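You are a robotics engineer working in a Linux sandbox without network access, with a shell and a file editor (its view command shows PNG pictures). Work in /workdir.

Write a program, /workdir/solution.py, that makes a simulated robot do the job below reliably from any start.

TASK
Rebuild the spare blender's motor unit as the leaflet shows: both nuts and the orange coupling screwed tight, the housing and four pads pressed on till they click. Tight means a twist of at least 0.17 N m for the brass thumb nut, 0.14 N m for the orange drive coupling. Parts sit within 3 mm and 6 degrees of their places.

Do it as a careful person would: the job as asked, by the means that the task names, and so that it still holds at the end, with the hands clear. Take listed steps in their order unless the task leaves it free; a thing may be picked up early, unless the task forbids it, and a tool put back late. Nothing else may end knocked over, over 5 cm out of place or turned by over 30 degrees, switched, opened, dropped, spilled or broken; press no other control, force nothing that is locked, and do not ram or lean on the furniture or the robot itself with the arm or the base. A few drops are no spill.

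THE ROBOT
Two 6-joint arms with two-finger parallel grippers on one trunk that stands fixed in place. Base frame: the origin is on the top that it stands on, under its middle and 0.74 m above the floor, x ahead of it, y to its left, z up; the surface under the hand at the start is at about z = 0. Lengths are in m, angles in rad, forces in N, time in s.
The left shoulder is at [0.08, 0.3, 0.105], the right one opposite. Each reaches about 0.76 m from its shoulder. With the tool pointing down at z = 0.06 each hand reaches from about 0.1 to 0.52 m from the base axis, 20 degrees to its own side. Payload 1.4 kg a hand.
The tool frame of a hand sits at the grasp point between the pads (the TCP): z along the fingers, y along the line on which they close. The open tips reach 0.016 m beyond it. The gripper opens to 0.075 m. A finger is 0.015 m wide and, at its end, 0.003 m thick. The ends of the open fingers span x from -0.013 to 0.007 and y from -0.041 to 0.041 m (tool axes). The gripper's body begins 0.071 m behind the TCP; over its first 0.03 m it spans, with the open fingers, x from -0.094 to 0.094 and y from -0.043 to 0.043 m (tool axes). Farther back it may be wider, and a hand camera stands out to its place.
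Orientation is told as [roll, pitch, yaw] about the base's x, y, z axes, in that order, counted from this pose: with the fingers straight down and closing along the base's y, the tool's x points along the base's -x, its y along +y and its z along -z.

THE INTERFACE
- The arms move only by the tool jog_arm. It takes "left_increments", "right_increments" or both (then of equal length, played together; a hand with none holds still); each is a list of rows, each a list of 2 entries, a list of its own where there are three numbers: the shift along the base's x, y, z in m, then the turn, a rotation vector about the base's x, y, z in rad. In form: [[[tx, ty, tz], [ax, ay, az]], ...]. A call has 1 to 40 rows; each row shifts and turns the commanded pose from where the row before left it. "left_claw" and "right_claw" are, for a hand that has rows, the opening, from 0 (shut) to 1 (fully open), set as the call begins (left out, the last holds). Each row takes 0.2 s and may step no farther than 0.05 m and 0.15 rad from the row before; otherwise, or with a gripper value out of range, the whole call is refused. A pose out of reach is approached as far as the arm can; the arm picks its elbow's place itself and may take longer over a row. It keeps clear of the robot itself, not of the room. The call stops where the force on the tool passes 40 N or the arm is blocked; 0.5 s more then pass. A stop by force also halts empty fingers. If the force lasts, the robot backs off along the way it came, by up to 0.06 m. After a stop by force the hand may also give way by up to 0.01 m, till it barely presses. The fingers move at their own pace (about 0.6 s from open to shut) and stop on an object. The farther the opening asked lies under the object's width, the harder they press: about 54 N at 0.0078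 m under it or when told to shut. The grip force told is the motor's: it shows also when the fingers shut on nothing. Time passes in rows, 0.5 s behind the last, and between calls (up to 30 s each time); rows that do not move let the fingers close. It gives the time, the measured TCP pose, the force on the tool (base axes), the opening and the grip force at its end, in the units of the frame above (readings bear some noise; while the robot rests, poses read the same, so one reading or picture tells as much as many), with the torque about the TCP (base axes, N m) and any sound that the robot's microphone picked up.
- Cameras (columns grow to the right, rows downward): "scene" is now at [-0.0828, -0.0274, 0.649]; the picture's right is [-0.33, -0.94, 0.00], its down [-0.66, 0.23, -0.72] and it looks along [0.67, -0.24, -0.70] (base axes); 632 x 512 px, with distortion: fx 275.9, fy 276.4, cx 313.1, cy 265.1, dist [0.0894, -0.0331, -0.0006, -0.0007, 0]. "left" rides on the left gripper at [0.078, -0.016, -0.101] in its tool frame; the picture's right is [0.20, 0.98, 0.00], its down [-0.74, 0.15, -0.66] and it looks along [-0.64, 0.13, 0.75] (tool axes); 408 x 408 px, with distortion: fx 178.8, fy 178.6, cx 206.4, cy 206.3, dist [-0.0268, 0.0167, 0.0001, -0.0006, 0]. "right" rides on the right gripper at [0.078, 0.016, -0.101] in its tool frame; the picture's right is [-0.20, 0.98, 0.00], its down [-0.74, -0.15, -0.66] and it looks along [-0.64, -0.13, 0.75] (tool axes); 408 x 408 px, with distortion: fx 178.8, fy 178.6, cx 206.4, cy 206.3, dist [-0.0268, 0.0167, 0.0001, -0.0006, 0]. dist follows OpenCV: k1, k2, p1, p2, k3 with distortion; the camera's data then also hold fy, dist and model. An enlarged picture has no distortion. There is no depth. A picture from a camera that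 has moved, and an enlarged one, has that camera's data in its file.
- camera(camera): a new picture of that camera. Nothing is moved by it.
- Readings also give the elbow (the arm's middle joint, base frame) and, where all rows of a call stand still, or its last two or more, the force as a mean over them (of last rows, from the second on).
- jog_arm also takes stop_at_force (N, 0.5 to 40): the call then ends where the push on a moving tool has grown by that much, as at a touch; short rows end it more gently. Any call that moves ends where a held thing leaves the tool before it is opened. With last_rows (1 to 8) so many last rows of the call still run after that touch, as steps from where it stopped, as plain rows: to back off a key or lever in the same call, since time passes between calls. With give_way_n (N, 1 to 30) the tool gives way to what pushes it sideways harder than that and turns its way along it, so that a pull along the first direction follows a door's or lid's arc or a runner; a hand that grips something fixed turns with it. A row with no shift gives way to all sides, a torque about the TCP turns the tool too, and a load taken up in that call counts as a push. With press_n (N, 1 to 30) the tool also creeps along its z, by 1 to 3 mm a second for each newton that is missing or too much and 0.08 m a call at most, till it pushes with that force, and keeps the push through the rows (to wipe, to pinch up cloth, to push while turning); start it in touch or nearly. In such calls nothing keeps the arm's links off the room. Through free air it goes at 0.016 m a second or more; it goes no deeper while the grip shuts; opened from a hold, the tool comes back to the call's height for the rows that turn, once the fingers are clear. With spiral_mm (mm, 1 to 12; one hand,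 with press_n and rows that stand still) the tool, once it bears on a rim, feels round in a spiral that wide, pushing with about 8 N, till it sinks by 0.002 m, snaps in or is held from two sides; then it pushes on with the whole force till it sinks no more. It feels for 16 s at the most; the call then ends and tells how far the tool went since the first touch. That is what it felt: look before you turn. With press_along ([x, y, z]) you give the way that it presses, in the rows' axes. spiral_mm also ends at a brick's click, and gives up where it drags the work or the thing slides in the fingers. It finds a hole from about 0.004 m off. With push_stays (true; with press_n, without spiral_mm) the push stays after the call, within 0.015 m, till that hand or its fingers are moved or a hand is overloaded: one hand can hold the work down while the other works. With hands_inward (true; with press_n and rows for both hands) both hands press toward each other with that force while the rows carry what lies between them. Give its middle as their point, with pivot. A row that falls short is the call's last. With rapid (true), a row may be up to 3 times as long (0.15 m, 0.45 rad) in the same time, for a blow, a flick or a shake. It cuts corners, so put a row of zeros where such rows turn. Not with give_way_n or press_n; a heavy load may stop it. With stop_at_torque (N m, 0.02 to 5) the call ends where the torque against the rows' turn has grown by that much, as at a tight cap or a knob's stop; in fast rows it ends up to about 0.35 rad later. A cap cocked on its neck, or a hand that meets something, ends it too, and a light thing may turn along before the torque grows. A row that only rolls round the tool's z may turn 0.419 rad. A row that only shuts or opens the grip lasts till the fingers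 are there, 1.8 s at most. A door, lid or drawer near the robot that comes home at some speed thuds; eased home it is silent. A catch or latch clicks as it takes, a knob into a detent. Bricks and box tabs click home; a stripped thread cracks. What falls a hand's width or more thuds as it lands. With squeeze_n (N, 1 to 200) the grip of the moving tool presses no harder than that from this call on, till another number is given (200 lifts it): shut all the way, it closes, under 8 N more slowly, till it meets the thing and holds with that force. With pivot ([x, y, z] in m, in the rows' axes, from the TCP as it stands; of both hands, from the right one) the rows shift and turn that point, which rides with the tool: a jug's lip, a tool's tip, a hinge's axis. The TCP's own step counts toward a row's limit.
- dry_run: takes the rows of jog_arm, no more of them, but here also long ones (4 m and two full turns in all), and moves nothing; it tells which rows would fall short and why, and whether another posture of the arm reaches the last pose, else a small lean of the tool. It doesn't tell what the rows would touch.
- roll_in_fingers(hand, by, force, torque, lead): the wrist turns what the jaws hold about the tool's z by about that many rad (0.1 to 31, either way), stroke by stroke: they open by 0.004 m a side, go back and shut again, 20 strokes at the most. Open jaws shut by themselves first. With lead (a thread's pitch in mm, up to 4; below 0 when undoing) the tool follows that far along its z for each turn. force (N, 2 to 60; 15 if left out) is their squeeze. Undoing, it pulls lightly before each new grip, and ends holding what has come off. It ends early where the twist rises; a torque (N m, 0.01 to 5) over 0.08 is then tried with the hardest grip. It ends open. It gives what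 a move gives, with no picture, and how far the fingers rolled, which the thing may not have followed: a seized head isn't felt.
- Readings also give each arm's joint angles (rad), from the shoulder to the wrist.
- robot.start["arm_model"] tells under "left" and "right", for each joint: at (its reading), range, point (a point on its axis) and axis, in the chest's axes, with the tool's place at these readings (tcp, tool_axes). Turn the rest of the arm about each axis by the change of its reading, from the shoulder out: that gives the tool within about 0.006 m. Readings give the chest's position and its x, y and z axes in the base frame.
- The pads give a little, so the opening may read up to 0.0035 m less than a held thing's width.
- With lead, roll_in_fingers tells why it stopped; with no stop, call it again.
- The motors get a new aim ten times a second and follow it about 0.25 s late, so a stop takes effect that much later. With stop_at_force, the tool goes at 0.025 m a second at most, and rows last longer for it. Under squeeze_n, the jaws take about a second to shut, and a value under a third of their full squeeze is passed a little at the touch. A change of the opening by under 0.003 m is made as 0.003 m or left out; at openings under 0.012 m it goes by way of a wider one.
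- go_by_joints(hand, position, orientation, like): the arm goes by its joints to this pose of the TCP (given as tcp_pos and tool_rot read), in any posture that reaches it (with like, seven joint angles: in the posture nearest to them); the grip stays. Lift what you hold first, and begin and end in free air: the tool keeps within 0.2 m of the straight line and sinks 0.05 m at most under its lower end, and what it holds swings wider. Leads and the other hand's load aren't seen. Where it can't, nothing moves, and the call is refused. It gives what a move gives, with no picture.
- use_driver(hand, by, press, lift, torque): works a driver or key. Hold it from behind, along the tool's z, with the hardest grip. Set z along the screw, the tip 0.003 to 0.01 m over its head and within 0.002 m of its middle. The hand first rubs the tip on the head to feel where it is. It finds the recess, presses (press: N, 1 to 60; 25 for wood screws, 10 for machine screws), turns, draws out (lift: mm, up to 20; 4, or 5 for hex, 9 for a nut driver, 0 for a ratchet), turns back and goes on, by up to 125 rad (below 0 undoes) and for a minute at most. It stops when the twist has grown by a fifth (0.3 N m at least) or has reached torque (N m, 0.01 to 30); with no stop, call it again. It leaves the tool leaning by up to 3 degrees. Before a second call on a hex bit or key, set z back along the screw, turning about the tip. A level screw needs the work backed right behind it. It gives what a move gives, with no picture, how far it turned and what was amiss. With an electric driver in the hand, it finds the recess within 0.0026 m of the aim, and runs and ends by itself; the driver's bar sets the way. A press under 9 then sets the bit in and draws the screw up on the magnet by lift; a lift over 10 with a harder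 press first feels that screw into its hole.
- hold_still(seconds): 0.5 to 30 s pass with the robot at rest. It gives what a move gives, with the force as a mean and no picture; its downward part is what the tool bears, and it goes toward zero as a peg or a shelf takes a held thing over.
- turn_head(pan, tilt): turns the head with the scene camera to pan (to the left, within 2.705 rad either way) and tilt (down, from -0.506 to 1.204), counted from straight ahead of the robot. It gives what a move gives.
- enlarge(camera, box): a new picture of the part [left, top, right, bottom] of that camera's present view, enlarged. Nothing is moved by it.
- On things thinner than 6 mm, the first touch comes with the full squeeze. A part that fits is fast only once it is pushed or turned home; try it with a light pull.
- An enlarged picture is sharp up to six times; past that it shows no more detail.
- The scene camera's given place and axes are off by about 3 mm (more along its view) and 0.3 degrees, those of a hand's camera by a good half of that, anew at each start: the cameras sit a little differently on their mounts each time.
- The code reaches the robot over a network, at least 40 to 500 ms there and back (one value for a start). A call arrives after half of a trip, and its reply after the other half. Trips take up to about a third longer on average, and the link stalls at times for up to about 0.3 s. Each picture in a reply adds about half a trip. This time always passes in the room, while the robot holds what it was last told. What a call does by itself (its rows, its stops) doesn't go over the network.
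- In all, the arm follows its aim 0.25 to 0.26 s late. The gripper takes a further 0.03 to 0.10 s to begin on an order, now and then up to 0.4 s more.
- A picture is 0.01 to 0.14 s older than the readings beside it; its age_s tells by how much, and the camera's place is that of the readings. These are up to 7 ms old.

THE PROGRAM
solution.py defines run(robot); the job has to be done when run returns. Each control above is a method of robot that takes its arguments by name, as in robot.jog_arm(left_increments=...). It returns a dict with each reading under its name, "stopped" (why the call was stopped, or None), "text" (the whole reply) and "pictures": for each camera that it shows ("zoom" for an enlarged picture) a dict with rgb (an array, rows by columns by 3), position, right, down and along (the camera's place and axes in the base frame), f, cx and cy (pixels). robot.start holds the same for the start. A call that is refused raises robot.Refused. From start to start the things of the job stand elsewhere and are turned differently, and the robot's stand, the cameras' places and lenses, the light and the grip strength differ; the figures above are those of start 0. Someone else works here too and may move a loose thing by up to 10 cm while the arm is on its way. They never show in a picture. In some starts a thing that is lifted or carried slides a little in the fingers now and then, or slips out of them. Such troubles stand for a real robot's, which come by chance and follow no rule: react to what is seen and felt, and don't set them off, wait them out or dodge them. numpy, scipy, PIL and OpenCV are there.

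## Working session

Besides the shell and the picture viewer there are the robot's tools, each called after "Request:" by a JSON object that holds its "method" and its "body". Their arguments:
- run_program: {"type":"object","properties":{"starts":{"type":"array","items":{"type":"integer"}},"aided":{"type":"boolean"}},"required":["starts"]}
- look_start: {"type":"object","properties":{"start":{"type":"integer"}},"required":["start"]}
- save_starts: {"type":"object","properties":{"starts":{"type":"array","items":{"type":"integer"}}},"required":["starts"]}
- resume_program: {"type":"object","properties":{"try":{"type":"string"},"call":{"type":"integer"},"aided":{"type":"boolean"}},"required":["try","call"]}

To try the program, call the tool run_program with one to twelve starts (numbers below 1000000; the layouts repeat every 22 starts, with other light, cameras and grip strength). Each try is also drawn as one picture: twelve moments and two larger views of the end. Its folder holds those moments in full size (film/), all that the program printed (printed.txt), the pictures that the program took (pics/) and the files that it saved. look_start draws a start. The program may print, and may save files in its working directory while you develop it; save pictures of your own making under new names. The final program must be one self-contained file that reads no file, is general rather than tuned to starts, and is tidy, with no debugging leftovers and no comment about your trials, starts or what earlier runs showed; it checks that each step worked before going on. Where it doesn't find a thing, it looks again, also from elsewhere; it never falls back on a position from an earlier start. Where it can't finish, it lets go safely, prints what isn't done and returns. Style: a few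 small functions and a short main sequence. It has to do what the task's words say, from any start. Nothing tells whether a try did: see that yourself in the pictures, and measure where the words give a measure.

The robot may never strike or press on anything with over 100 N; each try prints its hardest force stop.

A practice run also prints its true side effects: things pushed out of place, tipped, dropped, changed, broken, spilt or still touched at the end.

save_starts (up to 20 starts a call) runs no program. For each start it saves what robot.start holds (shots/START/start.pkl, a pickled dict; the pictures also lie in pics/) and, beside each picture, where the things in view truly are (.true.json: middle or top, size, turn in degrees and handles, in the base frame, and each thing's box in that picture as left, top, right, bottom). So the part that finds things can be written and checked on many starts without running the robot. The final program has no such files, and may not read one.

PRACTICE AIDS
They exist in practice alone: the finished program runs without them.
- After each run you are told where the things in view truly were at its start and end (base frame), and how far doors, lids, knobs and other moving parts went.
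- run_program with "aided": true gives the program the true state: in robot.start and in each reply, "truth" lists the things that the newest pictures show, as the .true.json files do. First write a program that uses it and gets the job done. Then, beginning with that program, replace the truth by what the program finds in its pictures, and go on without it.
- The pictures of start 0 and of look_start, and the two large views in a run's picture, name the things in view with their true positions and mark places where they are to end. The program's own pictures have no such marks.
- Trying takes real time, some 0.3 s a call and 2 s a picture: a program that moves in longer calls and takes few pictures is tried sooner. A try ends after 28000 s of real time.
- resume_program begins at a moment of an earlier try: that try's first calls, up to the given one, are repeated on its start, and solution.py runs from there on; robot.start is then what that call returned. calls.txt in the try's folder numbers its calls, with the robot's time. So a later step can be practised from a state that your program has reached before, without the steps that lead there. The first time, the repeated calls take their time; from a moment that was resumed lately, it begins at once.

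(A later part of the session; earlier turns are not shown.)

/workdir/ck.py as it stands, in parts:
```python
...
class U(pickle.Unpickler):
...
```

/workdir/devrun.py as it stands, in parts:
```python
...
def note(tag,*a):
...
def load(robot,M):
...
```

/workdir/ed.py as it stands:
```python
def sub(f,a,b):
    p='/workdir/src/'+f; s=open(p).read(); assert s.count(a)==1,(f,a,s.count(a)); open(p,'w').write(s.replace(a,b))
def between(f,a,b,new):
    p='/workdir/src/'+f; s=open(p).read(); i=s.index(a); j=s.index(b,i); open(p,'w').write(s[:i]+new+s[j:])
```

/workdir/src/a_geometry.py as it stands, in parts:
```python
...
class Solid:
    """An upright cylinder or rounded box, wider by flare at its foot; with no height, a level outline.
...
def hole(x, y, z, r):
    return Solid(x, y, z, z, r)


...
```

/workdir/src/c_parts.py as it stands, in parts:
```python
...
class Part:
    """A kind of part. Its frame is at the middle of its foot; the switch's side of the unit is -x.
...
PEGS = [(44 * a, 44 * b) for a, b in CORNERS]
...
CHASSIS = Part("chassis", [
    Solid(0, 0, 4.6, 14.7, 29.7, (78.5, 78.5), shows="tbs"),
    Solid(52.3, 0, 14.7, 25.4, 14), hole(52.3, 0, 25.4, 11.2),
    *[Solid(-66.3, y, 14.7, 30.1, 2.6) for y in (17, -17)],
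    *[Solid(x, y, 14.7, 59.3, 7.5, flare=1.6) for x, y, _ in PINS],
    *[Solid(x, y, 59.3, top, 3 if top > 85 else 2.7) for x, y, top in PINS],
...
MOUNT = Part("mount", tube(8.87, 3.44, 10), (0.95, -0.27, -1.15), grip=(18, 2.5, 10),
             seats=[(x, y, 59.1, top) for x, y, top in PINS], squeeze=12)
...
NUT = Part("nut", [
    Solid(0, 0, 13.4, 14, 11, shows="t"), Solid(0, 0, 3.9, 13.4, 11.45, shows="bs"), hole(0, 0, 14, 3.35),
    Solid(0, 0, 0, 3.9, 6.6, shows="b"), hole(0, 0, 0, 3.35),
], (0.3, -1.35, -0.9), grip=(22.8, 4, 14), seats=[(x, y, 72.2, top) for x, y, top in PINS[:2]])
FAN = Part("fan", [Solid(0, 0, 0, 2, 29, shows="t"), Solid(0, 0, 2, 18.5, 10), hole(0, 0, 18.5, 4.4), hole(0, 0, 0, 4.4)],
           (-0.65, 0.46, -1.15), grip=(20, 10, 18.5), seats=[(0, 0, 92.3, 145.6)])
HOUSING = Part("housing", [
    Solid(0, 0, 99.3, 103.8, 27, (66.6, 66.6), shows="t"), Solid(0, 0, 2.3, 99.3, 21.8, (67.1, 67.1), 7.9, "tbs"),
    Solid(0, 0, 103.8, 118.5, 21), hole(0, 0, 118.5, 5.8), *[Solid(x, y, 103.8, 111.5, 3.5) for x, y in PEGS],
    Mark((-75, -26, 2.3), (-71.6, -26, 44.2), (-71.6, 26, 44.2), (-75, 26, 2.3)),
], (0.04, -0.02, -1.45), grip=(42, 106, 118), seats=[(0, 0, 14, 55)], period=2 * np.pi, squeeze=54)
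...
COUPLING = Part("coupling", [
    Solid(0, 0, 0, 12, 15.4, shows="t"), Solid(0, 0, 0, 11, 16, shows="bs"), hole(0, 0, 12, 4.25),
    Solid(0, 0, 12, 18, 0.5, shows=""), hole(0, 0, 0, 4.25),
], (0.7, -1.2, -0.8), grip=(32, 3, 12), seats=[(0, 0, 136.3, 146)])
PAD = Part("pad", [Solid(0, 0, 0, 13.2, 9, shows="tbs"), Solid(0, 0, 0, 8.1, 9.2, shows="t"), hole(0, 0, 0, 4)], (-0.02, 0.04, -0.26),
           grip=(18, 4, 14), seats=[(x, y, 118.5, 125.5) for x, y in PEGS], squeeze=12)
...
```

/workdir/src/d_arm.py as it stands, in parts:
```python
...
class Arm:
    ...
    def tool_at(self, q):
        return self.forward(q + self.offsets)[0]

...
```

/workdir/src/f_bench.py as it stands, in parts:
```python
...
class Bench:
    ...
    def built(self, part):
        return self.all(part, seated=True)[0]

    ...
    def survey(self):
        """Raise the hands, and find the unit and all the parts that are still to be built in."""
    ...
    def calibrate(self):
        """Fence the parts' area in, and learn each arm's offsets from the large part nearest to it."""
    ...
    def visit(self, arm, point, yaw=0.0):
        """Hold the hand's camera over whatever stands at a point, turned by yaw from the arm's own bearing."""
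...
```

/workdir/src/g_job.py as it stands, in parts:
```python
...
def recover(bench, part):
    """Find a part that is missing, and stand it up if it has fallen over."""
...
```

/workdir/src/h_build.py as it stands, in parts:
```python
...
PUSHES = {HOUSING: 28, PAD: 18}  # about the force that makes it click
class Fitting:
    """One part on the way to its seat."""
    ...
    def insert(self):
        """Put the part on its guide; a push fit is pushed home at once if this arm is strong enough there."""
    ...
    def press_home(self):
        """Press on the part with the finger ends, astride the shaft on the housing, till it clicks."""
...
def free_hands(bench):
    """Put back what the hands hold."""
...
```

```bash
cd /workdir && cat src/h_build.py; cat devsolution.py devrun.py dropdata.py dd.py ck.py fake.py build.py
```

```text
from g_job import *  # dev


# ---------------------------------------------------------------- building parts in

WAITS = {NUT: 0.007, HOUSING: 0.003, WASHER: 0.005, COUPLING: 0.005, PAD: 0.002}  # over its seat, when let go
THREADS = {NUT: (34, 54), COUPLING: (15, 36)}  # the angle that it runs freely at least, the squeeze for tightening
TWIST = 0.25  # more than the joints' friction and a running thread show
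SLACK = 0.01  # how far the fingers open between strokes
PUSHES = {HOUSING: 28, PAD: 18}  # about the force that makes it click


class Fitting:
    """One part on the way to its seat."""

    def __init__(self, bench, part, seat, entry):
        self.bench, self.part, self.seat, self.entry, self.rest = bench, part, seat, entry, WAITS.get(part, 0)
        self.thing = self.arm = self.planned = None
        self.turned, self.fast, self.clicks = 0.0, False, 0

    @property
    def goal(self):
        return self.bench.built(CHASSIS).T @ self.seat

    @property
    def guide(self):
        """The built part that this one is lined up by."""
        return self.bench.built(GUIDES.get(self.part, CHASSIS))

    @property
    def clicked(self):
        return self.bench.clicks > self.clicks

    def over(self, height):
        """The tool pose that holds the part so high over its seat."""
        return tool_for(self.arm, self.goal @ pose((0, 0, height)), self.planned)

    def height(self):
        return gap(self.over(0), self.arm.tool)[2]

    def measure(self, reach):
        if self.part is HOUSING:
            return watch_housing(self.bench, self.arm)
        self.bench.look(self.arm, self.guide, reach)
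        view = self.bench.look_at_held(self.arm)
        if self.part is PAD:
            T, score = fit(view, PEG, self.goal, (0.002, 0.0003, 0.002, 0.002), 0.002, self.thing.bodies())
            note("peg", score, gap(self.goal, T)[:3])
            if score > 0.5:
                self.bench.put(self.guide, pose(gap(self.goal, T)[:3]) @ self.guide.T)

    def bring(self):
        """Fetch the part and hold it just over its guide."""
        self.bench.things = [t for t in self.bench.things if t.sure or t.part is not self.part]
        if not self.bench.all(self.part):
            recover(self.bench, self.part)
        self.thing = min(self.bench.all(self.part), key=lambda t: norm(gap(t.T, self.goal)[:2]))
        lift = {MOTOR: 0.082, HOUSING: 0.14}.get(self.part, self.entry + HOVER)
        self.arm, pick, self.planned = choose_grip(self.bench, self.thing, self.goal, lift)
        take(self.bench, self.arm, self.thing, pick)
        self.bench.travel(self.arm, self.arm.joints_for(self.over(lift)))
        self.measure(0.025)
        if lift > self.entry + HOVER:
            self.arm.line_up(self.over(lift - 0.003), 0.0015)
            self.measure(0.004)
            self.arm.move(self.over(self.entry + 0.01), pace=0.008)
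            self.measure(0.004)

    def lower(self, ahead):
        """Slide the part down its guide, aiming this far ahead of it; tells whether it came to rest."""
        arm, margin = self.arm, min(0.004, (self.entry - self.rest) / 2)
        shift = pose(turn((0, 0, yaw_of(arm.tool @ pose(R=DOWN)))) @ (ahead, 0, 0))
        arm.line_up(self.over(self.entry + 0.007), 0.001)
        self.measure(0.003)
        arm.line_up(shift @ self.over(self.entry + 0.002), 0.0007)
        for level in (self.entry - 0.007, self.rest - 0.003):
            if self.height() > max(level, self.rest) + 0.001:
                arm.move(raised(arm.tool, level - self.height()), pace=0.005)
                note("lowered", self.thing, "to", level, "at", self.miss(), arm.readings[arm.side + "_ft_force"])
            if self.height() > max(level, self.rest) + margin:
                arm.relax()
                note("CAUGHT", self.thing, ahead)
                break
        self.measure(0.004)
        note("SEEN", self.thing, self.miss(), gap(self.over(0), arm.tool)[3:])
        return self.height() < self.rest + margin and norm(gap(arm.tool @ arm.hold, self.goal)[:2]) < 0.004

    def miss(self):  # dev
        return turn((0, 0, -yaw_of(self.arm.tool @ pose(R=DOWN)))) @ gap(self.over(0), self.arm.tool)[:3]  # dev

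    def insert(self):
        """Put the part on its guide; a push fit is pushed home at once if this arm is strong enough there."""
        self.bring()
        arm, self.clicks = self.arm, self.bench.clicks
        for ahead in (0, -1, 1, -2, 2, -3):  # the camera is least sure along its view
            if self.lower(ahead * MM) or self.clicked:
                break
            arm.move(raised(arm.tool, self.entry + 0.015 - self.height()), pace=0.008)
        else:
            raise Trouble(f"the {self.thing} does not go on")
        if self.part in PUSHES and not self.clicked and arm.strength(arm.q) > PUSHES[self.part] + 3:
            arm.grip(0, 2.2 * PUSHES[self.part])
            arm.push(PUSHES[self.part])
        let_go(arm)
        self.thing.T, self.thing.z, self.thing.seated = self.goal, self.seat[2, 3], True

    def press_home(self):
        """Press on the part with the finger ends, astride the shaft on the housing, till it clicks."""
        bench, part = self.bench, self.part
        opening, points = 0.024 * (part is HOUSING), bench.obstacles(self.thing)

        def touch(yaw, tilt, dz=0.0):
            return pointing(self.goal[:3, 3] + (0, 0, part.top + self.rest + dz), yaw, tilt) @ pose((-0.004, 0, -TIP))

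        def cost(arm, yaw, tilt):
            T = touch(yaw, tilt)
            return awkwardness(arm, T, 0.02, opening, points) + tilt - 0.1 * arm.strength(arm.solve(T)[0])

        arm, yaw, tilt = min(((arm, arm.bearing(self.goal[:3, 3]) + yaw, tilt) for arm in bench.arms
                              for yaw in AROUND[::3] for tilt in np.arange(0.1, 0.7, 0.1)), key=lambda p: cost(*p))
        self.arm, cover = arm, bench.built(HOUSING)
        bench.travel(arm, arm.joints_for(touch(yaw, tilt, 0.025)), opening)
        bench.look(arm, cover, 0.025)
        arm.line_up(touch(yaw, tilt, 0.008), 0.0015)
        bench.look(arm, cover, 0.004)
        arm.move(touch(yaw, tilt, 0.004), touch(yaw, tilt, -0.003), pace=0.004)
        note("touch", arm.side, tilt, gap(touch(yaw, tilt), arm.tool))
        arm.push(PUSHES[part])
        arm.move(raised(arm.tool, 0.025), pace=0.01)

    def check(self):
        """Look whether the part lies on its seat."""
        arm, thing = self.arm, self.thing
        for yaw in (None, 0, 0.5, -0.5):
            if yaw is not None:
                self.bench.visit(arm, thing.T[:3, 3], yaw)
                self.bench.look(arm, self.guide, 0.025)
            view = arm.view(thing.surface())
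            T, score = self.bench.locate(view, thing, (0.003, 0.003, 0.03, 0.03), 0.004)
            note("CHECK", thing, view, T, score)
            if score > 0.35 and norm(gap(T, thing.T)[:3]) < 0.004:
                return
        thing.seated = False
        raise Fall(f"the {thing} is not on its seat")


# ---------------------------------------------------------------- screwing

def widest_stroke(arm, part, foot, points):
    """The worth, tilt, start and end of the best clockwise swing round the part that the arm can make freely."""
    def free(T):
        return (arm.solve(T)[1] > 0.08 and arm.solve(raised(T, 0.025))[1] > 0
                and room(raised(T, -0.003), part.width + SLACK, points) > 0.008)

    yaws = arm.bearing(foot[:3, 3]) + np.arange(2, -2.05, -0.1)
    runs = [(tilt, list(run)[:26]) for tilt in (0, 0.1, 0.2, 0.3, 0.4)
            for ok, run in itertools.groupby(yaws, lambda yaw: free(grasp(part, foot, yaw, tilt))) if ok]
    return max([(run[0] - run[-1] - 2.5 * tilt, tilt, run[0], run[-1]) for tilt, run in runs if len(run) > 5],
               default=(-9, 0, 0, 0))


class Screwing:
    """One arm turning a part down its thread, stroke by stroke."""

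    def __init__(self, fitting):
        self.fitting, self.part, self.excess = fitting, fitting.part, [0.0]
        points = fitting.bench.obstacles(fitting.thing)
        points = points[points[:, 2] > fitting.goal[2, 3] + self.part.top + 0.003]
        plans = {arm: widest_stroke(arm, self.part, raised(fitting.goal, 0.002), points) for arm in fitting.bench.arms}
        self.arm = fitting.arm = max(plans, key=lambda arm: plans[arm][0] + 0.5 * (arm is fitting.arm))
        worth, self.tilt, self.start, self.end = plans[self.arm]
        note("strokes", self.arm.side, str(np.round(plans[self.arm], 2)))
        if worth < -1:
            raise Trouble(f"no arm can turn the {self.part.name}")

    @property
    def heading(self):
        middle = (self.start + self.end) / 2
        return middle + wrap(yaw_of(self.arm.tool @ pose(R=DOWN)) - middle)

    def grip_at(self, yaw, dz=0.0):
        return grasp(self.part, raised(self.fitting.goal, 0.002 + dz), yaw, self.tilt)

    def swing(self, to, dz, step=0.35, **options):
        yaws = np.linspace(self.heading, to, int(abs(to - self.heading) / step) + 2)
        return self.arm.glide([self.grip_at(yaw, dz) for yaw in yaws], spin=0.44, rapid=step > 0.15, **options)

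    @property
    def tight(self):
        """Whether the last few steps, and not just one of them, met a twist well beyond TWIST."""
        return np.clip(self.excess[-6:], 0, 0.3).sum() > 0.42

    @property
    def astray(self):
        """Whether the fingers have come off the part."""
        off = norm(gap(self.grip_at(self.heading), self.arm.tool)[:3])
        return off > 0.012 or self.arm.opening < self.part.width - 0.0038

    def tighten(self):
        """A stroke in short steps with a hard grip, reading the twist after each."""
        arm, yaw = self.arm, self.start
        arm.grip(0, THREADS[self.part][1])
        while yaw > self.end and not self.tight and not self.astray:
            yaw = max(self.end, yaw - (0.08 if self.excess[-1] > 0.08 else 0.2))
            self.swing(yaw, -0.002, 0.11)
            self.excess.append(arm.readings[arm.side + "_moment"][2] - TWIST)
            note("tighten", self.heading, arm.readings[arm.side + "_moment"], arm.opening)
            note("yaw", self.fitting.thing)  # dev

    def run(self):
        """Run the part down in quick strokes, then tighten it."""
        fitting, arm, width = self.fitting, self.arm, self.part.width
        fitting.bench.travel(arm, arm.joints_for(self.grip_at(self.start, 0.025)), width + SLACK)
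        fitting.bench.look(arm, fitting.guide, 0.025)
        arm.relax()
        arm.glide([self.grip_at(self.start, dz) for dz in (0.02, 0.01, 0)], squeeze_n=200)
        for _ in range(int(70 / (self.start - self.end))):
            quick = fitting.turned < THREADS[self.part][0]
            if quick:
                self.swing(self.end, -0.004, opening=width - 0.0045)
            else:
                self.tighten()
            fitting.turned += self.start - self.heading
            note("stroke", fitting.turned, gap(self.grip_at(self.heading), arm.tool)[:3], arm.readings[arm.side + "_moment"], arm.opening)
            astray, fitting.fast = self.astray, self.tight
            if astray or not quick:
                arm.grip(width + SLACK)
            if fitting.fast: note("yaw", fitting.thing)  # dev
            if astray or fitting.fast:
                break
            self.swing(self.start, 0, opening=width + SLACK)
        arm.move(raised(arm.tool, 0.022), pace=0.01)
        if not fitting.fast:
            raise Trouble(f"the {self.part.name} does not come tight")
        print(f"The {self.part.name} is tight at a reading of {max(self.excess[-6:]) + TWIST:.2f} N m.")


# ---------------------------------------------------------------- the job

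def free_hands(bench):
    """Put back what the hands hold."""
    for arm in bench.arms:
        if arm.held:
            spot, tool = arm.taken_at
            arm.hold = inv(tool) @ spot
            arm.move(raised(arm.tool, 0.02), pace=0.01)
            set_down(bench, arm, spot, tool)


def build_in(fitting):
    """Do what is still to be done for this part, and check it."""
    if not (fitting.thing and fitting.thing.seated):
        fitting.insert()
    if fitting.part in THREADS and not fitting.fast:
        Screwing(fitting).run()
    if fitting.part not in PUSHES or fitting.part is PAD and not fitting.clicked:
        fitting.check()
    if fitting.part in PUSHES and not fitting.clicked:
        fitting.press_home()
        if not fitting.clicked:
            raise Trouble(f"the {fitting.part.name} did not click")


def persist(bench, fitting, tries=4):
    """Build a part in; after any trouble, look the bench over afresh and try again."""
    for failures in range(tries):
        try:
            if failures or not bench.things:
                free_hands(bench)
                bench.survey()
            if not bench.calibrated:
                bench.calibrate()
            return build_in(fitting)
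        except Trouble as trouble:
            note("TROUBLE", str(trouble))
            bench.upset |= isinstance(trouble, Fall)
            if failures == tries - 1:
                raise
            print(f"Looking again, as {trouble}.")


def run(robot):
    bench = Bench(robot)
    todo = [Fitting(bench, part, *seat) for part in PARTS[1:] for seat in part.seats]
    try:
        while todo:
            persist(bench, todo[0])
            todo.pop(0)
    except Trouble as trouble:
        print(f"Stopped because {trouble}. Not done: {', '.join(f.part.name for f in todo)}.")
    with contextlib.suppress(Trouble):
        free_hands(bench)
    with contextlib.suppress(Trouble):
        bench.park()
import sys,traceback,resource; sys.path.insert(0,'/workdir')
from devrun import *
import h_build as M
from h_build import *
FORGET={}
def run(robot):
    robot,b,label=load(robot,M)
    try:
        if b is None: b=STATE['job']=Bench(robot)
        for part in PARTS[1:]:
            for i,seat in list(enumerate(part.seats))[len(b.all(part,True)):]:
                if b.things and (i==0 or part is NUT): save(b,'before '+part.name)
                if FORGET.get(START) is part: b.things=[t for t in b.things if t.part is not part]
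                try: persist(b,Fitting(b,part,*seat),3)
                except Trouble as t:
                    note('GAVE UP',part.name,str(t)); print('gave up',part.name,t); free_hands(b)
                    if part in (MOUNT,MOTOR,HOUSING): return
                if part is not MOUNT and part is not PAD or i==3: truth(b,part)
        b.park(); note('DONE',resource.getrusage(0).ru_maxrss)
    except Exception: note('CRASH',traceback.format_exc())
import sys,pickle,os,time; sys.path.insert(0,'/workdir/src'); sys.path.insert(0,'/workdir')
import numpy as np, builtins, cv2
from PIL import Image
from devtruth import things_of
import b_vision as V
np.set_printoptions(linewidth=200,suppress=True,precision=1)
LOG=open('log.txt','w',buffering=1); STATE={'n':0,'job':None}
os.makedirs('v',exist_ok=True)
def fmt(a):
    if isinstance(a,np.ndarray): return str(a*1000)
    if isinstance(a,float): return '%.4g'%a
    return str(a)
def blockers(job,thing): return [b for t in job.things if t is not thing and np.linalg.norm(t.T[:2,3]-thing.T[:2,3])<0.2 for b in t.bodies()]
def note(tag,*a):
    job=STATE['job']; t=job.readings['time_s'] if job else 0
    if tag=='survey':
        v,th=a; from viz import draw
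        draw(v,[(t.part.shape,t.T,(0,255,0)) for t in th],0.7).save('survey_%d.jpg'%t); pickle.dump(dict(rgb=cv2.imencode('.png',v.rgb)[1],f=v.f,centre=v.centre,T=v.T),open('survey_%d.pkl'%t,'wb'))
        print(f'{t:6.1f} survey',len(th),file=LOG)
    elif tag=='spot': pass
    elif tag=='truth': truth(job,a[0])
    elif tag=='yaw':
        if 'truth' in job.robot.start:
            arm=min(job.arms,key=lambda a:a.tool[2,3]); r=job.robot.camera(camera=arm.side).get('truth',[])
            r=[x for x in r if a[0].part.name in x['name'] and np.linalg.norm(np.array(x['centre'][:2])-a[0].T[:2,3])<0.035]
            print(f'{t:6.1f} YAW',*[(x['yaw'],x['foot_top_z'][0]) for x in r],file=LOG)
    elif len(a)>3 and hasattr(a[1],'rgb'):
        thing,v,T,s=a[:4]; n=STATE['n']=STATE['n']+1
        from viz import draw
        np.set_printoptions(precision=1)
        draw(v,[(thing.part.shape,T,(0,255,0))],min(1.0,900/v.rgb.shape[1]),blockers(job,thing),f'{n} {tag} {thing} {s:.2f}').save(f'v/{n:03d}.jpg',quality=85)
        pickle.dump(dict(tag=tag,name=str(thing),rgb=cv2.imencode('.png',v.rgb)[1],f=v.f,centre=v.centre,T=v.T,blockers=v.blockers,others=blockers(job,thing),prior=thing.T,fit=T),open(f'v/{n:03d}.pkl','wb'))
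        print(f'{t:6.1f} {tag} #{n} {thing} {s:.2f} d',fmt(V.gap(thing.T,T)),'at',fmt(T[:3,3]),file=LOG)
    else: print(f'{t:6.1f} {tag}',*map(fmt,a),file=LOG)
builtins.note=note
import glob
class Proxy:
    def __init__(s,r,start): s._r=r; s.start=start; s.n=0; s.Refused=r.Refused
    def __getattr__(s,k):
        f=getattr(s._r,k)
        def g(**a):
            s.n+=1; r=f(**a); x=[l for l in r['text'].split('\n') if l and not l.startswith(('left_','right_','chest','head','time_s','left joints','right joints'))]
            x=[l for l in x if not l.startswith('stops so far')]
            if x and k not in('camera','enlarge'): note('  <',k,' | '.join(x)[:400])
            return r
        return g
START=int(os.getcwd().split('start')[-1].split('_')[0])
def save(job,label,**extra):
    job.extra=extra
    r=job.robot; objs=(job,*job.arms)
    job.arms[0].call('hold_still',seconds=0.5)
    for o in objs: o.robot=None
    parts=sys.modules['c_parts'] if 'c_parts' in sys.modules else STATE['M']
    class P(pickle.Pickler):
        def persistent_id(s,o): return o.name if isinstance(o,parts.Part) else None
    with open('ck_%.1f.pkl'%job.readings['time_s'],'wb') as f: P(f).dump((job,r.start,r.n,label))
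    for o in objs: o.robot=r
    note('CHECKPOINT',label,'call',r.n)
def load(robot,M):
    STATE['M']=M
    if 'arm_model' in robot.start and robot.start['time_s']==0: return Proxy(robot,robot.start),None,None
    t=robot.start['time_s']; fs=[f for f in glob.glob(f'/workdir/runs/*start{START}*/ck_*.pkl') if abs(float(f.split('ck_')[1][:-4])-t)<0.35]
    class U(pickle.Unpickler):
        def persistent_load(s,n): return getattr(M,n.upper())
    job,start,n,label=U(open(sorted(fs)[-1],'rb')).load(); r=Proxy(robot,start); r.n=n
    for o in (job,*job.arms): o.robot=r
    job.readings.update(robot.start); STATE['job']=job
    return r,job,label
def truth(b,part):
    if 'truth' not in b.robot.start: return
    r=b.robot.camera(camera='scene').get('truth',[]); arm=min(b.arms,key=lambda a:a.tool[2,3])
    r=r+b.robot.camera(camera=arm.side).get('truth',[]); C=b.built(STATE['M'].CHASSIS).T; seen=[]
    for t in r:
        n=t['name'].split()[-1]
        if (n=='chassis' or part.name in t['name']) and np.linalg.norm(np.array(t['centre'][:2])-C[:2,3])<0.09 and t['centre'] not in seen:
            seen.append(t['centre']); note('   TRUE',n,str([t['centre'][:2],t['foot_top_z'],t['yaw'],t['tilt']]))
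import sys,traceback,resource; sys.path.insert(0,'/workdir')
from devrun import *
import h_build as M
from h_build import *
def dump(v,name,**k): pickle.dump(dict(rgb=cv2.imencode('.png',v.rgb)[1],f=v.f,centre=v.centre,T=v.T,blockers=v.blockers,**k),open(name,'wb'))
def drop(b,thing,frac):
    part=thing.part; seat,entry=part.seats[0]; goal=b.built(CHASSIS).T@seat
    lift={MOTOR:0.082,HOUSING:0.14}.get(part,entry+HOVER); pts=b.obstacles(thing)
    cost,pick,place,arm=min(((*plan_grip(a,part,thing.T,goal,lift,pts),a) for a in b.arms),key=lambda p:p[0])
    if cost>5:
        goal,lift=relay_spot(b),0.05
        cost,pick,place,arm=min(((*plan_grip(a,part,thing.T,goal,lift,pts),a) for a in b.arms),key=lambda p:p[0])
    take(b,arm,thing,pick)
    play=arm.play
    def cut(path,**k):
        del arm.play
        qs=[arm.q,*path]; fine=np.vstack([np.linspace(a,c,5)[1:] for a,c in zip(qs,qs[1:])])
        P=np.array([arm.tool_at(q)[:3,3] for q in fine]); s=np.r_[0,np.cumsum(norm(np.diff(P,axis=0),axis=1))]
        n=max(1,np.searchsorted(s,0.02+frac*(s[-1]-0.02))); play(fine[:n+1][::-2][::-1])
        note('DROP',thing,(arm.tool@arm.hold)[:3,3]); thing.lost=(arm.tool@arm.hold); arm.held=None
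        play(fine[n:n+5:2],opening=part.width+0.012); raise Trouble('dropped')
    arm.play=cut
    try: b.travel(arm,arm.joints_for(tool_for(arm,raised(goal,lift),place)))
    except Trouble: pass
    b.things.remove(thing); arm.play([arm.q-(0,0.15,0,0,0,0)])
def run(robot):
    robot,b,label=load(robot,M)
    try:
        b=STATE['job']=Bench(robot); b.survey(); b.calibrate(); rng=np.random.default_rng(START); lost=[]
        for part in [NUT,NUT,MOUNT,CAPACITOR,SWITCH,FAN,MOTOR,PAD,PAD,COUPLING,WASHER,RING]:
            try:
                th=b.all(part)[rng.integers(len(b.all(part)))]; drop(b,th,rng.uniform()**2*0.8); lost.append((part.name,th.lost))
            except Trouble as t: note('TROUBLE',str(t))
        b.survey(); tr=robot.camera(camera='scene')['truth']
        dump(panorama(b.scene),'pano.pkl',truth=tr,lost=lost)
        for t in tr: note('TRUE',t['name'],str([t['centre'],t['foot_top_z'],t['yaw'],t['tilt']]))
        save(b,'dropped')
        for i,t in enumerate(tr):
            if t['tilt']>10 and t['centre'][2]>-0.01 and any(p.name in t['name'] for p in PARTS):
                c=np.array(t['centre']); arm=min(b.arms,key=lambda a:abs(norm(c[:2]-a.base[:2])-0.33))
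                try:
                    b.visit(arm,c+(0,0,0.03)); dump(arm.view(c[None],0.085),f'near{i}.pkl',truth=t)
                except Trouble as e: note('TROUBLE',str(e))
        note('DONE')
    except Exception: note('CRASH',traceback.format_exc())
import sys,pickle,glob; sys.path.insert(0,'/workdir/src'); sys.path.insert(0,'/workdir')
import builtins; builtins.note=lambda *a:0
from h_build import *
from viz import draw
from mont import mont
from PIL import Image
np.set_printoptions(linewidth=200,suppress=True,precision=2)
def lv(f):
    d=pickle.load(open(f,'rb')); v=View(dict(rgb=cv2.imdecode(d['rgb'],1),f=d['f'],cx=d['centre'][0],cy=d['centre'][1]),d['T'],d.get('blockers',[])); return v,d
def first(r): return lv(sorted(glob.glob(f'/workdir/runs/{r}/survey_*.pkl'),key=lambda f:int(f.split('_')[-1][:-4]))[0])[0]
def kind(name):
    n=name.split()[-1]; return SWITCH if n=='block' else [p for p in PARTS if p.name==n][0]
import sys,pickle,glob; sys.path.insert(0,'/workdir/src'); sys.path.insert(0,'/workdir')
import builtins; builtins.note=lambda *a:0
import h_build as M
from h_build import *
np.set_printoptions(linewidth=200,suppress=True,precision=1)
class U(pickle.Unpickler):
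    def persistent_load(s,n): return getattr(M,n.upper())
def ck(run,i=-1):
    f=sorted(glob.glob(f'/workdir/runs/{run}/ck_*.pkl'),key=lambda f:float(f.split('ck_')[1][:-4]))[i]
    b,start,n,label=U(open(f,'rb')).load(); print(f,n,label); return b
from ck import *
class Fake:
    class Refused(Exception): pass
    def __init__(s,b): s.b=b; s.n=0; s.rows=0
    def jog_arm(s,**a):
        s.n+=1; out=dict(text='',stopped=None)
        for arm in s.b.arms:
            rows=a.get(arm.side+'_increments')
            if rows:
                assert len(rows)<=40; k=3 if a.get('rapid') else 1; T=arm.forward(arm.q)[0]; s.rows+=len(rows)
                for r in rows:
                    assert norm(r[0])<=0.05*k and norm(r[1])<=0.15*k,(r,k); T=pose(T[:3,3]+r[0],turn(r[1])@T[:3,:3])
                q=arm.solve(T)[0]+arm.offsets
                out[arm.side+'_joint angles']=list(np.insert(q,2,0)); out[arm.side+'_tcp_pos']=T[:3,3]
                if arm.side+'_claw' in a: out[arm.side+'_grip_width']=max(a[arm.side+'_claw']*0.075,0.02)
                if 'stop_at_torque' in a and s.n>60: out['stopped']='torque'
        return out
    def go_by_joints(s,**a): return dict(text='',stopped=None)
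def fake(run,i):
    b=ck(run,i); r=Fake(b)
    for o in (b,*b.arms): o.robot=r
    b.look=lambda *a,**k:0
    return b,r
"""Put src/ together as solution.py, without the development lines."""
import glob,re,ast,sys
out=['''"""Rebuilds the blender's motor unit: finds the parts by their edges, and fits them one by one as the leaflet shows."""\n''']
for f in sorted(glob.glob('/workdir/src/[a-z]_*.py'),key=lambda f:f.replace('c_search','c_q')):
    out.append(''.join(l for l in open(f) if not l.rstrip().endswith('# dev') and not re.match(r'\s*note\(',l)))
s=''.join(out)
s=re.sub(r'\n{4,}','\n\n\n',s); s=re.sub(r'\n\n\n(    +def )',r'\n\n\1',s)
open(sys.argv[1] if len(sys.argv)>1 else '/workdir/solution.py','w').write(s)
t=ast.parse(s); assert 'note(' not in s
names=[n.id for n in ast.walk(t) if isinstance(n,ast.Name) and isinstance(n.ctx,ast.Load)]+[n.attr for n in ast.walk(t) if isinstance(n,ast.Attribute) and isinstance(n.ctx,ast.Load)]
for n in ast.walk(t):
    if isinstance(n,(ast.FunctionDef,ast.ClassDef)):
        if n.name not in names and not n.name.startswith('__') and n.name!='run': print('unused',n.name)
    if isinstance(n,ast.FunctionDef):
        used={x.id for x in ast.walk(n) if isinstance(x,ast.Name) and isinstance(x.ctx,ast.Load)}
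        for x in ast.walk(n):
            if isinstance(x,ast.Name) and isinstance(x.ctx,ast.Store) and x.id not in used and x.id!='_': print('unused local',n.name,x.id)
            if isinstance(x,ast.arg) and x.arg not in used and x.arg not in('self','_'): print('unused arg',n.name,x.arg)
for n in t.body:
    if isinstance(n,ast.Assign):
        for x in ast.walk(n.targets[0]):
            if isinstance(x,ast.Name) and x.id not in names: print('unused global',x.id)
print(len(s.split('\n')),'lines; longest',max(map(len,s.split('\n'))))
```

```bash
cd /workdir && cat ed.py lg.sh; ls runs | tr '\n' ' '; grep -h "heard" runs/023_start*/log.txt runs/024_start*/log.txt | sed 's/.*heard/heard/' | cut -c1-80 | sort | uniq -c | sort -rn | head -20
```

```text
def sub(f,a,b):
    p='/workdir/src/'+f; s=open(p).read(); assert s.count(a)==1,(f,a,s.count(a)); open(p,'w').write(s.replace(a,b))
def between(f,a,b,new):
    p='/workdir/src/'+f; s=open(p).read(); i=s.index(a); j=s.index(b,i); open(p,'w').write(s[:i]+new+s[j:])
#!/bin/bash
# lg.sh run from to [grep -v pattern]
awk -v a=$2 -v b=$3 '$1>=a && $1<=b' runs/$1/log.txt | grep -v "${4:-line_up\|TRUE chassis}" | sed -e 's/; the commanded pose is now the measured one//' -e 's/  */ /g' -e 's/< jog_arm //' | cut -c1-${5:-150}
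001_start0 003_start0 004_start0 004_start2 004_start6 004_start7 005_start2 006_start0 006_start2 006_start7 007_start11 007_start2 007_start6 008_start0 008_start2 009_start15 009_start6 010_start15 010_start6 011_start0 011_start1 011_start11 011_start15 011_start2 011_start21 011_start6 012_start0 012_start2 012_start21 013_start21 014_start21 015_start21 016_start21 017_start21 018_start21 019_start0 019_start1 019_start21 019_start6 020_start0 020_start21 021_start0 021_start1 021_start11 021_start2 021_start21 021_start3 021_start6 021_start7 022_start10 022_start12 022_start13 022_start14 022_start15 022_start16 022_start17 022_start4 022_start8 022_start9 023_start10 023_start11 023_start13 023_start15 023_start18 023_start19 023_start2 023_start21 023_start6 023_start8 024_start0 024_start15 024_start17 024_start23 024_start28 024_start3 024_start35 024_start43 024_start7 025_start100 025_start101 025_start102 025_start103 025_start104 025_start105 025_start106 025_start109 025_start110 025_start112 026_start0 026_start1 026_start2 026_start3 026_start6 026_start7      89 heard: snap
      3 heard: pop
      1 heard: snap | stopped in row 3 (left hand): it sank and bears again, or is held 
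```

```bash
cd /workdir && diff <(sed -n '/def visit/,/def travel/p' src_v025/f_bench.py) <(sed -n '/def visit/,/def travel/p' src/f_bench.py); python build.py /tmp/x.py; awk 'length>120{print FILENAME": "FNR": "$0}' /tmp/x.py
```

```text
4,7c4,11
<         top = points[norm(points[:, :2] - point[:2], axis=1) < 0.06, 2].max(initial=point[2])
<         place = (point[0] - 0.06 * np.cos(yaw), point[1] - 0.06 * np.sin(yaw), top + 0.06)
<         poses = [pointing(place, yaw, tilt) for tilt in np.arange(0.1, 1, 0.1)]
<         self.travel(arm, arm.joints_for(next((T for T in poses if arm.solve(T)[1] > 0.1), poses[-1])))
---
>         near = points[len(self.fixed):]
>         top = near[norm(near[:, :2] - point[:2], axis=1) < 0.06, 2].max(initial=point[2])
>         for height, tilt in itertools.product((0.06, 0.09, 0.12), np.arange(0.1, 1, 0.1)):
>             T = pointing((point[0] - 0.06 * np.cos(yaw), point[1] - 0.06 * np.sin(yaw), top + height), yaw, tilt)
>             q, slack = arm.solve(T)
>             if slack > 0.1 and room(T, arm.opening, points) > 0.012:
>                 return self.travel(arm, q)
>         raise Trouble(f"the {arm.side} arm cannot look at {np.round(point, 3)}")
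unused arg edges eye
1542 lines; longest 134
/tmp/x.py: 399: FAN = Part("fan", [Solid(0, 0, 0, 2, 29, shows="t"), Solid(0, 0, 2, 18.5, 10), hole(0, 0, 18.5, 4.4), hole(0, 0, 0, 4.4)],
/tmp/x.py: 412: PAD = Part("pad", [Solid(0, 0, 0, 13.2, 9, shows="tbs"), Solid(0, 0, 0, 8.1, 9.2, shows="t"), hole(0, 0, 0, 4)], (-0.02, 0.04, -0.26),
```

```bash
cd /workdir && python - <<'E'
from ed import *
sub('c_parts.py','''FAN = Part("fan", [Solid(0, 0, 0, 2, 29, shows="t"), Solid(0, 0, 2, 18.5, 10), hole(0, 0, 18.5, 4.4), hole(0, 0, 0, 4.4)],
           (-0.65, 0.46, -1.15), grip=(20, 10, 18.5), seats=[(0, 0, 92.3, 145.6)])''','''FAN = Part("fan", [
    Solid(0, 0, 0, 2, 29, shows="t"), Solid(0, 0, 2, 18.5, 10), hole(0, 0, 18.5, 4.4), hole(0, 0, 0, 4.4),
], (-0.65, 0.46, -1.15), grip=(20, 10, 18.5), seats=[(0, 0, 92.3, 145.6)])''')
sub('c_parts.py','''PAD = Part("pad", [Solid(0, 0, 0, 13.2, 9, shows="tbs"), Solid(0, 0, 0, 8.1, 9.2, shows="t"), hole(0, 0, 0, 4)], (-0.02, 0.04, -0.26),
           grip=(18, 4, 14), seats=[(x, y, 118.5, 125.5) for x, y in PEGS], squeeze=12)''','''PAD = Part("pad", [Solid(0, 0, 0, 13.2, 9, shows="tbs"), Solid(0, 0, 0, 8.1, 9.2, shows="t"), hole(0, 0, 0, 4)],
           (-0.02, 0.04, -0.26), grip=(18, 4, 14), seats=[(x, y, 118.5, 125.5) for x, y in PEGS], squeeze=12)''')
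E
cat >> ck.py <<'E'
def upgrade(b):
    if not hasattr(b,'sounds'):
        b.sounds=['snap']*(len(b.all(HOUSING,True))+len(b.all(PAD,True))); b.upset=False; b.first_view=None
        for a in b.arms: a.sounds=b.sounds
        for t in b.things: t.width=t.part.width; t.sure=True
    return b
def cks(run):
    for f in sorted(glob.glob(f'/workdir/runs/{run}/ck_*.pkl'),key=lambda f:float(f.split('ck_')[1][:-4])):
        b,start,n,label=U(open(f,'rb')).load(); yield upgrade(b),label,n
E
cat > /tmp/t1.py <<'E'
import sys; sys.path.insert(0,'/workdir')
from ck import *
import os
for r in sorted(glob.glob('/workdir/runs/02[34]_*')):
    r=os.path.basename(r); out=[]
    for b,label,n in cks(r):
        b.travel=lambda arm,q:q
        for a in b.arms: b.readings[a.side+'_grip_width']=0.075 if 'nut' in label else 0.04
        def can(arm,p,yaw):
            try: q=b.visit(arm,p,yaw); T=arm.tool_at(q); return '%d'%round(10*np.arccos(-T[2,2]))
            except Trouble: return 'X'
        part=getattr(M,label.split()[-1].upper())
        if part is MOUNT:
            for a in b.arms: b.readings[a.side+'_grip_width']=0.075
            large=[t for t in b.things if t.part.radius>0.05]
            for arm in b.arms:
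                thing=min(large,key=lambda t: norm(t.T[:2, 3] - arm.base[:2]) + 0.1 * (t.part is not CHASSIS))
                out.append('cal'+arm.side[0]+':'+''.join(can(arm,thing.T[:3,3],y) for y in (0,0.5)))
        if part in (MOUNT,NUT,FAN,PAD,COUPLING):
            C=b.built(CHASSIS).T; arm=min(b.arms,key=lambda a:norm(C[:2,3]-a.base[:2]))
            out.append(part.name[:3]+':'+'/'.join(''.join(can(arm,(C@s)[:3,3],y) for y in (0,0.5,-0.5)) for s,_ in part.seats))
    print(r,*out)
E
OMP_NUM_THREADS=1 python /tmp/t1.py
```

```text
023_start10 call:44 calr:11 mou:111/111/111/111 nut:333/333 nut:333/333 fan:233 cou:333 pad:333/344/333/333
023_start11 call:11 calr:33 mou:111/111/111/111 nut:233/333 nut:233/333 fan:233 cou:333 pad:333/333/344/233
023_start13 call:34 calr:11 mou:111/111/111/111 nut:333/333 nut:333/333 fan:333 cou:233 pad:333/344/333/333
023_start15 call:11 calr:23 mou:111/111/122/111 nut:333/344 nut:333/344 fan:333 cou:344 pad:344/344/344/344
023_start18 call:34 calr:11 mou:111/111/111/111 nut:333/333 nut:333/333 fan:333 cou:233 pad:333/344/333/333
023_start19 call:34 calr:11 mou:111/111/111/111 nut:233/233 nut:233/233 fan:233 cou:233 pad:333/333/233/233
023_start2 call:11 calr:23 mou:111/111/111/111 nut:233/333 nut:233/333 fan:333 cou:333 pad:333/333/344/333
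023_start21 call:11 calr:12 mou:111/111/111/111 nut:333/333 nut:333/333 fan:333 cou:333 pad:344/344/344/344
023_start6 call:11 calr:22 mou:111/111/111/111 nut:233/233 nut:233/233 fan:233 cou:233 pad:233/233/233/333
023_start8 call:44 calr:11 mou:111/111/111/111 nut:344/344 nut:344/344 fan:333 cou:333 pad:344/344/333/333
024_start0 call:45 calr:11 mou:111/111/111/111 nut:333/333 nut:333/344 fan:333 cou:333 pad:344/344/344/344
024_start15 call:11 calr:23 mou:111/111/122/111 nut:333/344 nut:333/344 fan:333 cou:344 pad:344/344/344/344
024_start17 call:44 calr:11 mou:111/111/111/111 nut:333/333 nut:333/333 fan:333 cou:333 pad:344/344/344/344
024_start23 call:34 calr:11 mou:111/111/111/111 nut:333/344 nut:333/344 fan:344 cou:344 pad:344/455/344/344
024_start28 call:11 calr:22 mou:111/111/111/111 nut:233/233 nut:222/222 fan:233 cou:233 pad:233/233/233/333
024_start3 call:44 calr:11 mou:111/111/111/111
024_start35 call:33 calr:11 mou:111/111/111/111 nut:333/333 nut:333/333 fan:333 cou:233 pad:333/344/333/333
024_start43 call:11 calr:12 mou:111/111/111/111 nut:333/333 nut:333/333 fan:333 cou:333 pad:344/344/344/344
024_start7 call:45 calr:11 mou:111/111/111/111 nut:344/344 nut:344/344 fan:344 cou:344 pad:344/455/344/344
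```

```bash
cd /workdir && python - <<'E'
from ed import *
sub('h_build.py','''        if not self.bench.all(self.part):
            recover(self.bench, self.part)
''','''        for _ in self.part.seats[sum(t.part is self.part for t in self.bench.things):]:
            recover(self.bench, self.part)
''')
between('h_build.py','def persist(','    with contextlib.suppress(Trouble):\n        free_hands(bench)','''def secure(fitting):
    """Press a pad, and the housing under it, once more if one of the push fits has popped out again."""
    if fitting.bench.clicks < sum(len(part.seats) for part in PUSHES):
        fitting.press_home()


def persist(step, fitting, tries=6):
    """Do a step; after any trouble, look the bench over afresh and try again."""
    bench = fitting.bench
    for failures in range(tries):
        try:
            if failures or not bench.things:
                free_hands(bench)
                bench.survey()
            if not bench.calibrated:
                bench.calibrate()
            return step(fitting)
        except Trouble as trouble:
            note("TROUBLE", str(trouble))
            bench.upset |= isinstance(trouble, Fall)
            if failures == tries - 1:
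                raise
            print(f"Looking again, as {trouble}.")


def run(robot):
    bench = Bench(robot)
    fittings = [Fitting(bench, part, *seat) for part in PARTS[1:] for seat in part.seats]
    todo = list(fittings)
    try:
        while todo:
            persist(build_in, todo[0])
            todo.pop(0)
        for pad in fittings[-len(PAD.seats):]:
            persist(secure, pad)
    except Trouble as trouble:
        print(f"Stopped because {trouble}. Not done: {', '.join(f.part.name for f in todo)}.")
''')
E
sed -n '/^def run/,$p' src/h_build.py
```

```text
def run(robot):
    bench = Bench(robot)
    fittings = [Fitting(bench, part, *seat) for part in PARTS[1:] for seat in part.seats]
    todo = list(fittings)
    try:
        while todo:
            persist(build_in, todo[0])
            todo.pop(0)
        for pad in fittings[-len(PAD.seats):]:
            persist(secure, pad)
    except Trouble as trouble:
        print(f"Stopped because {trouble}. Not done: {', '.join(f.part.name for f in todo)}.")
    with contextlib.suppress(Trouble):
        free_hands(bench)
    with contextlib.suppress(Trouble):
        bench.park()
```

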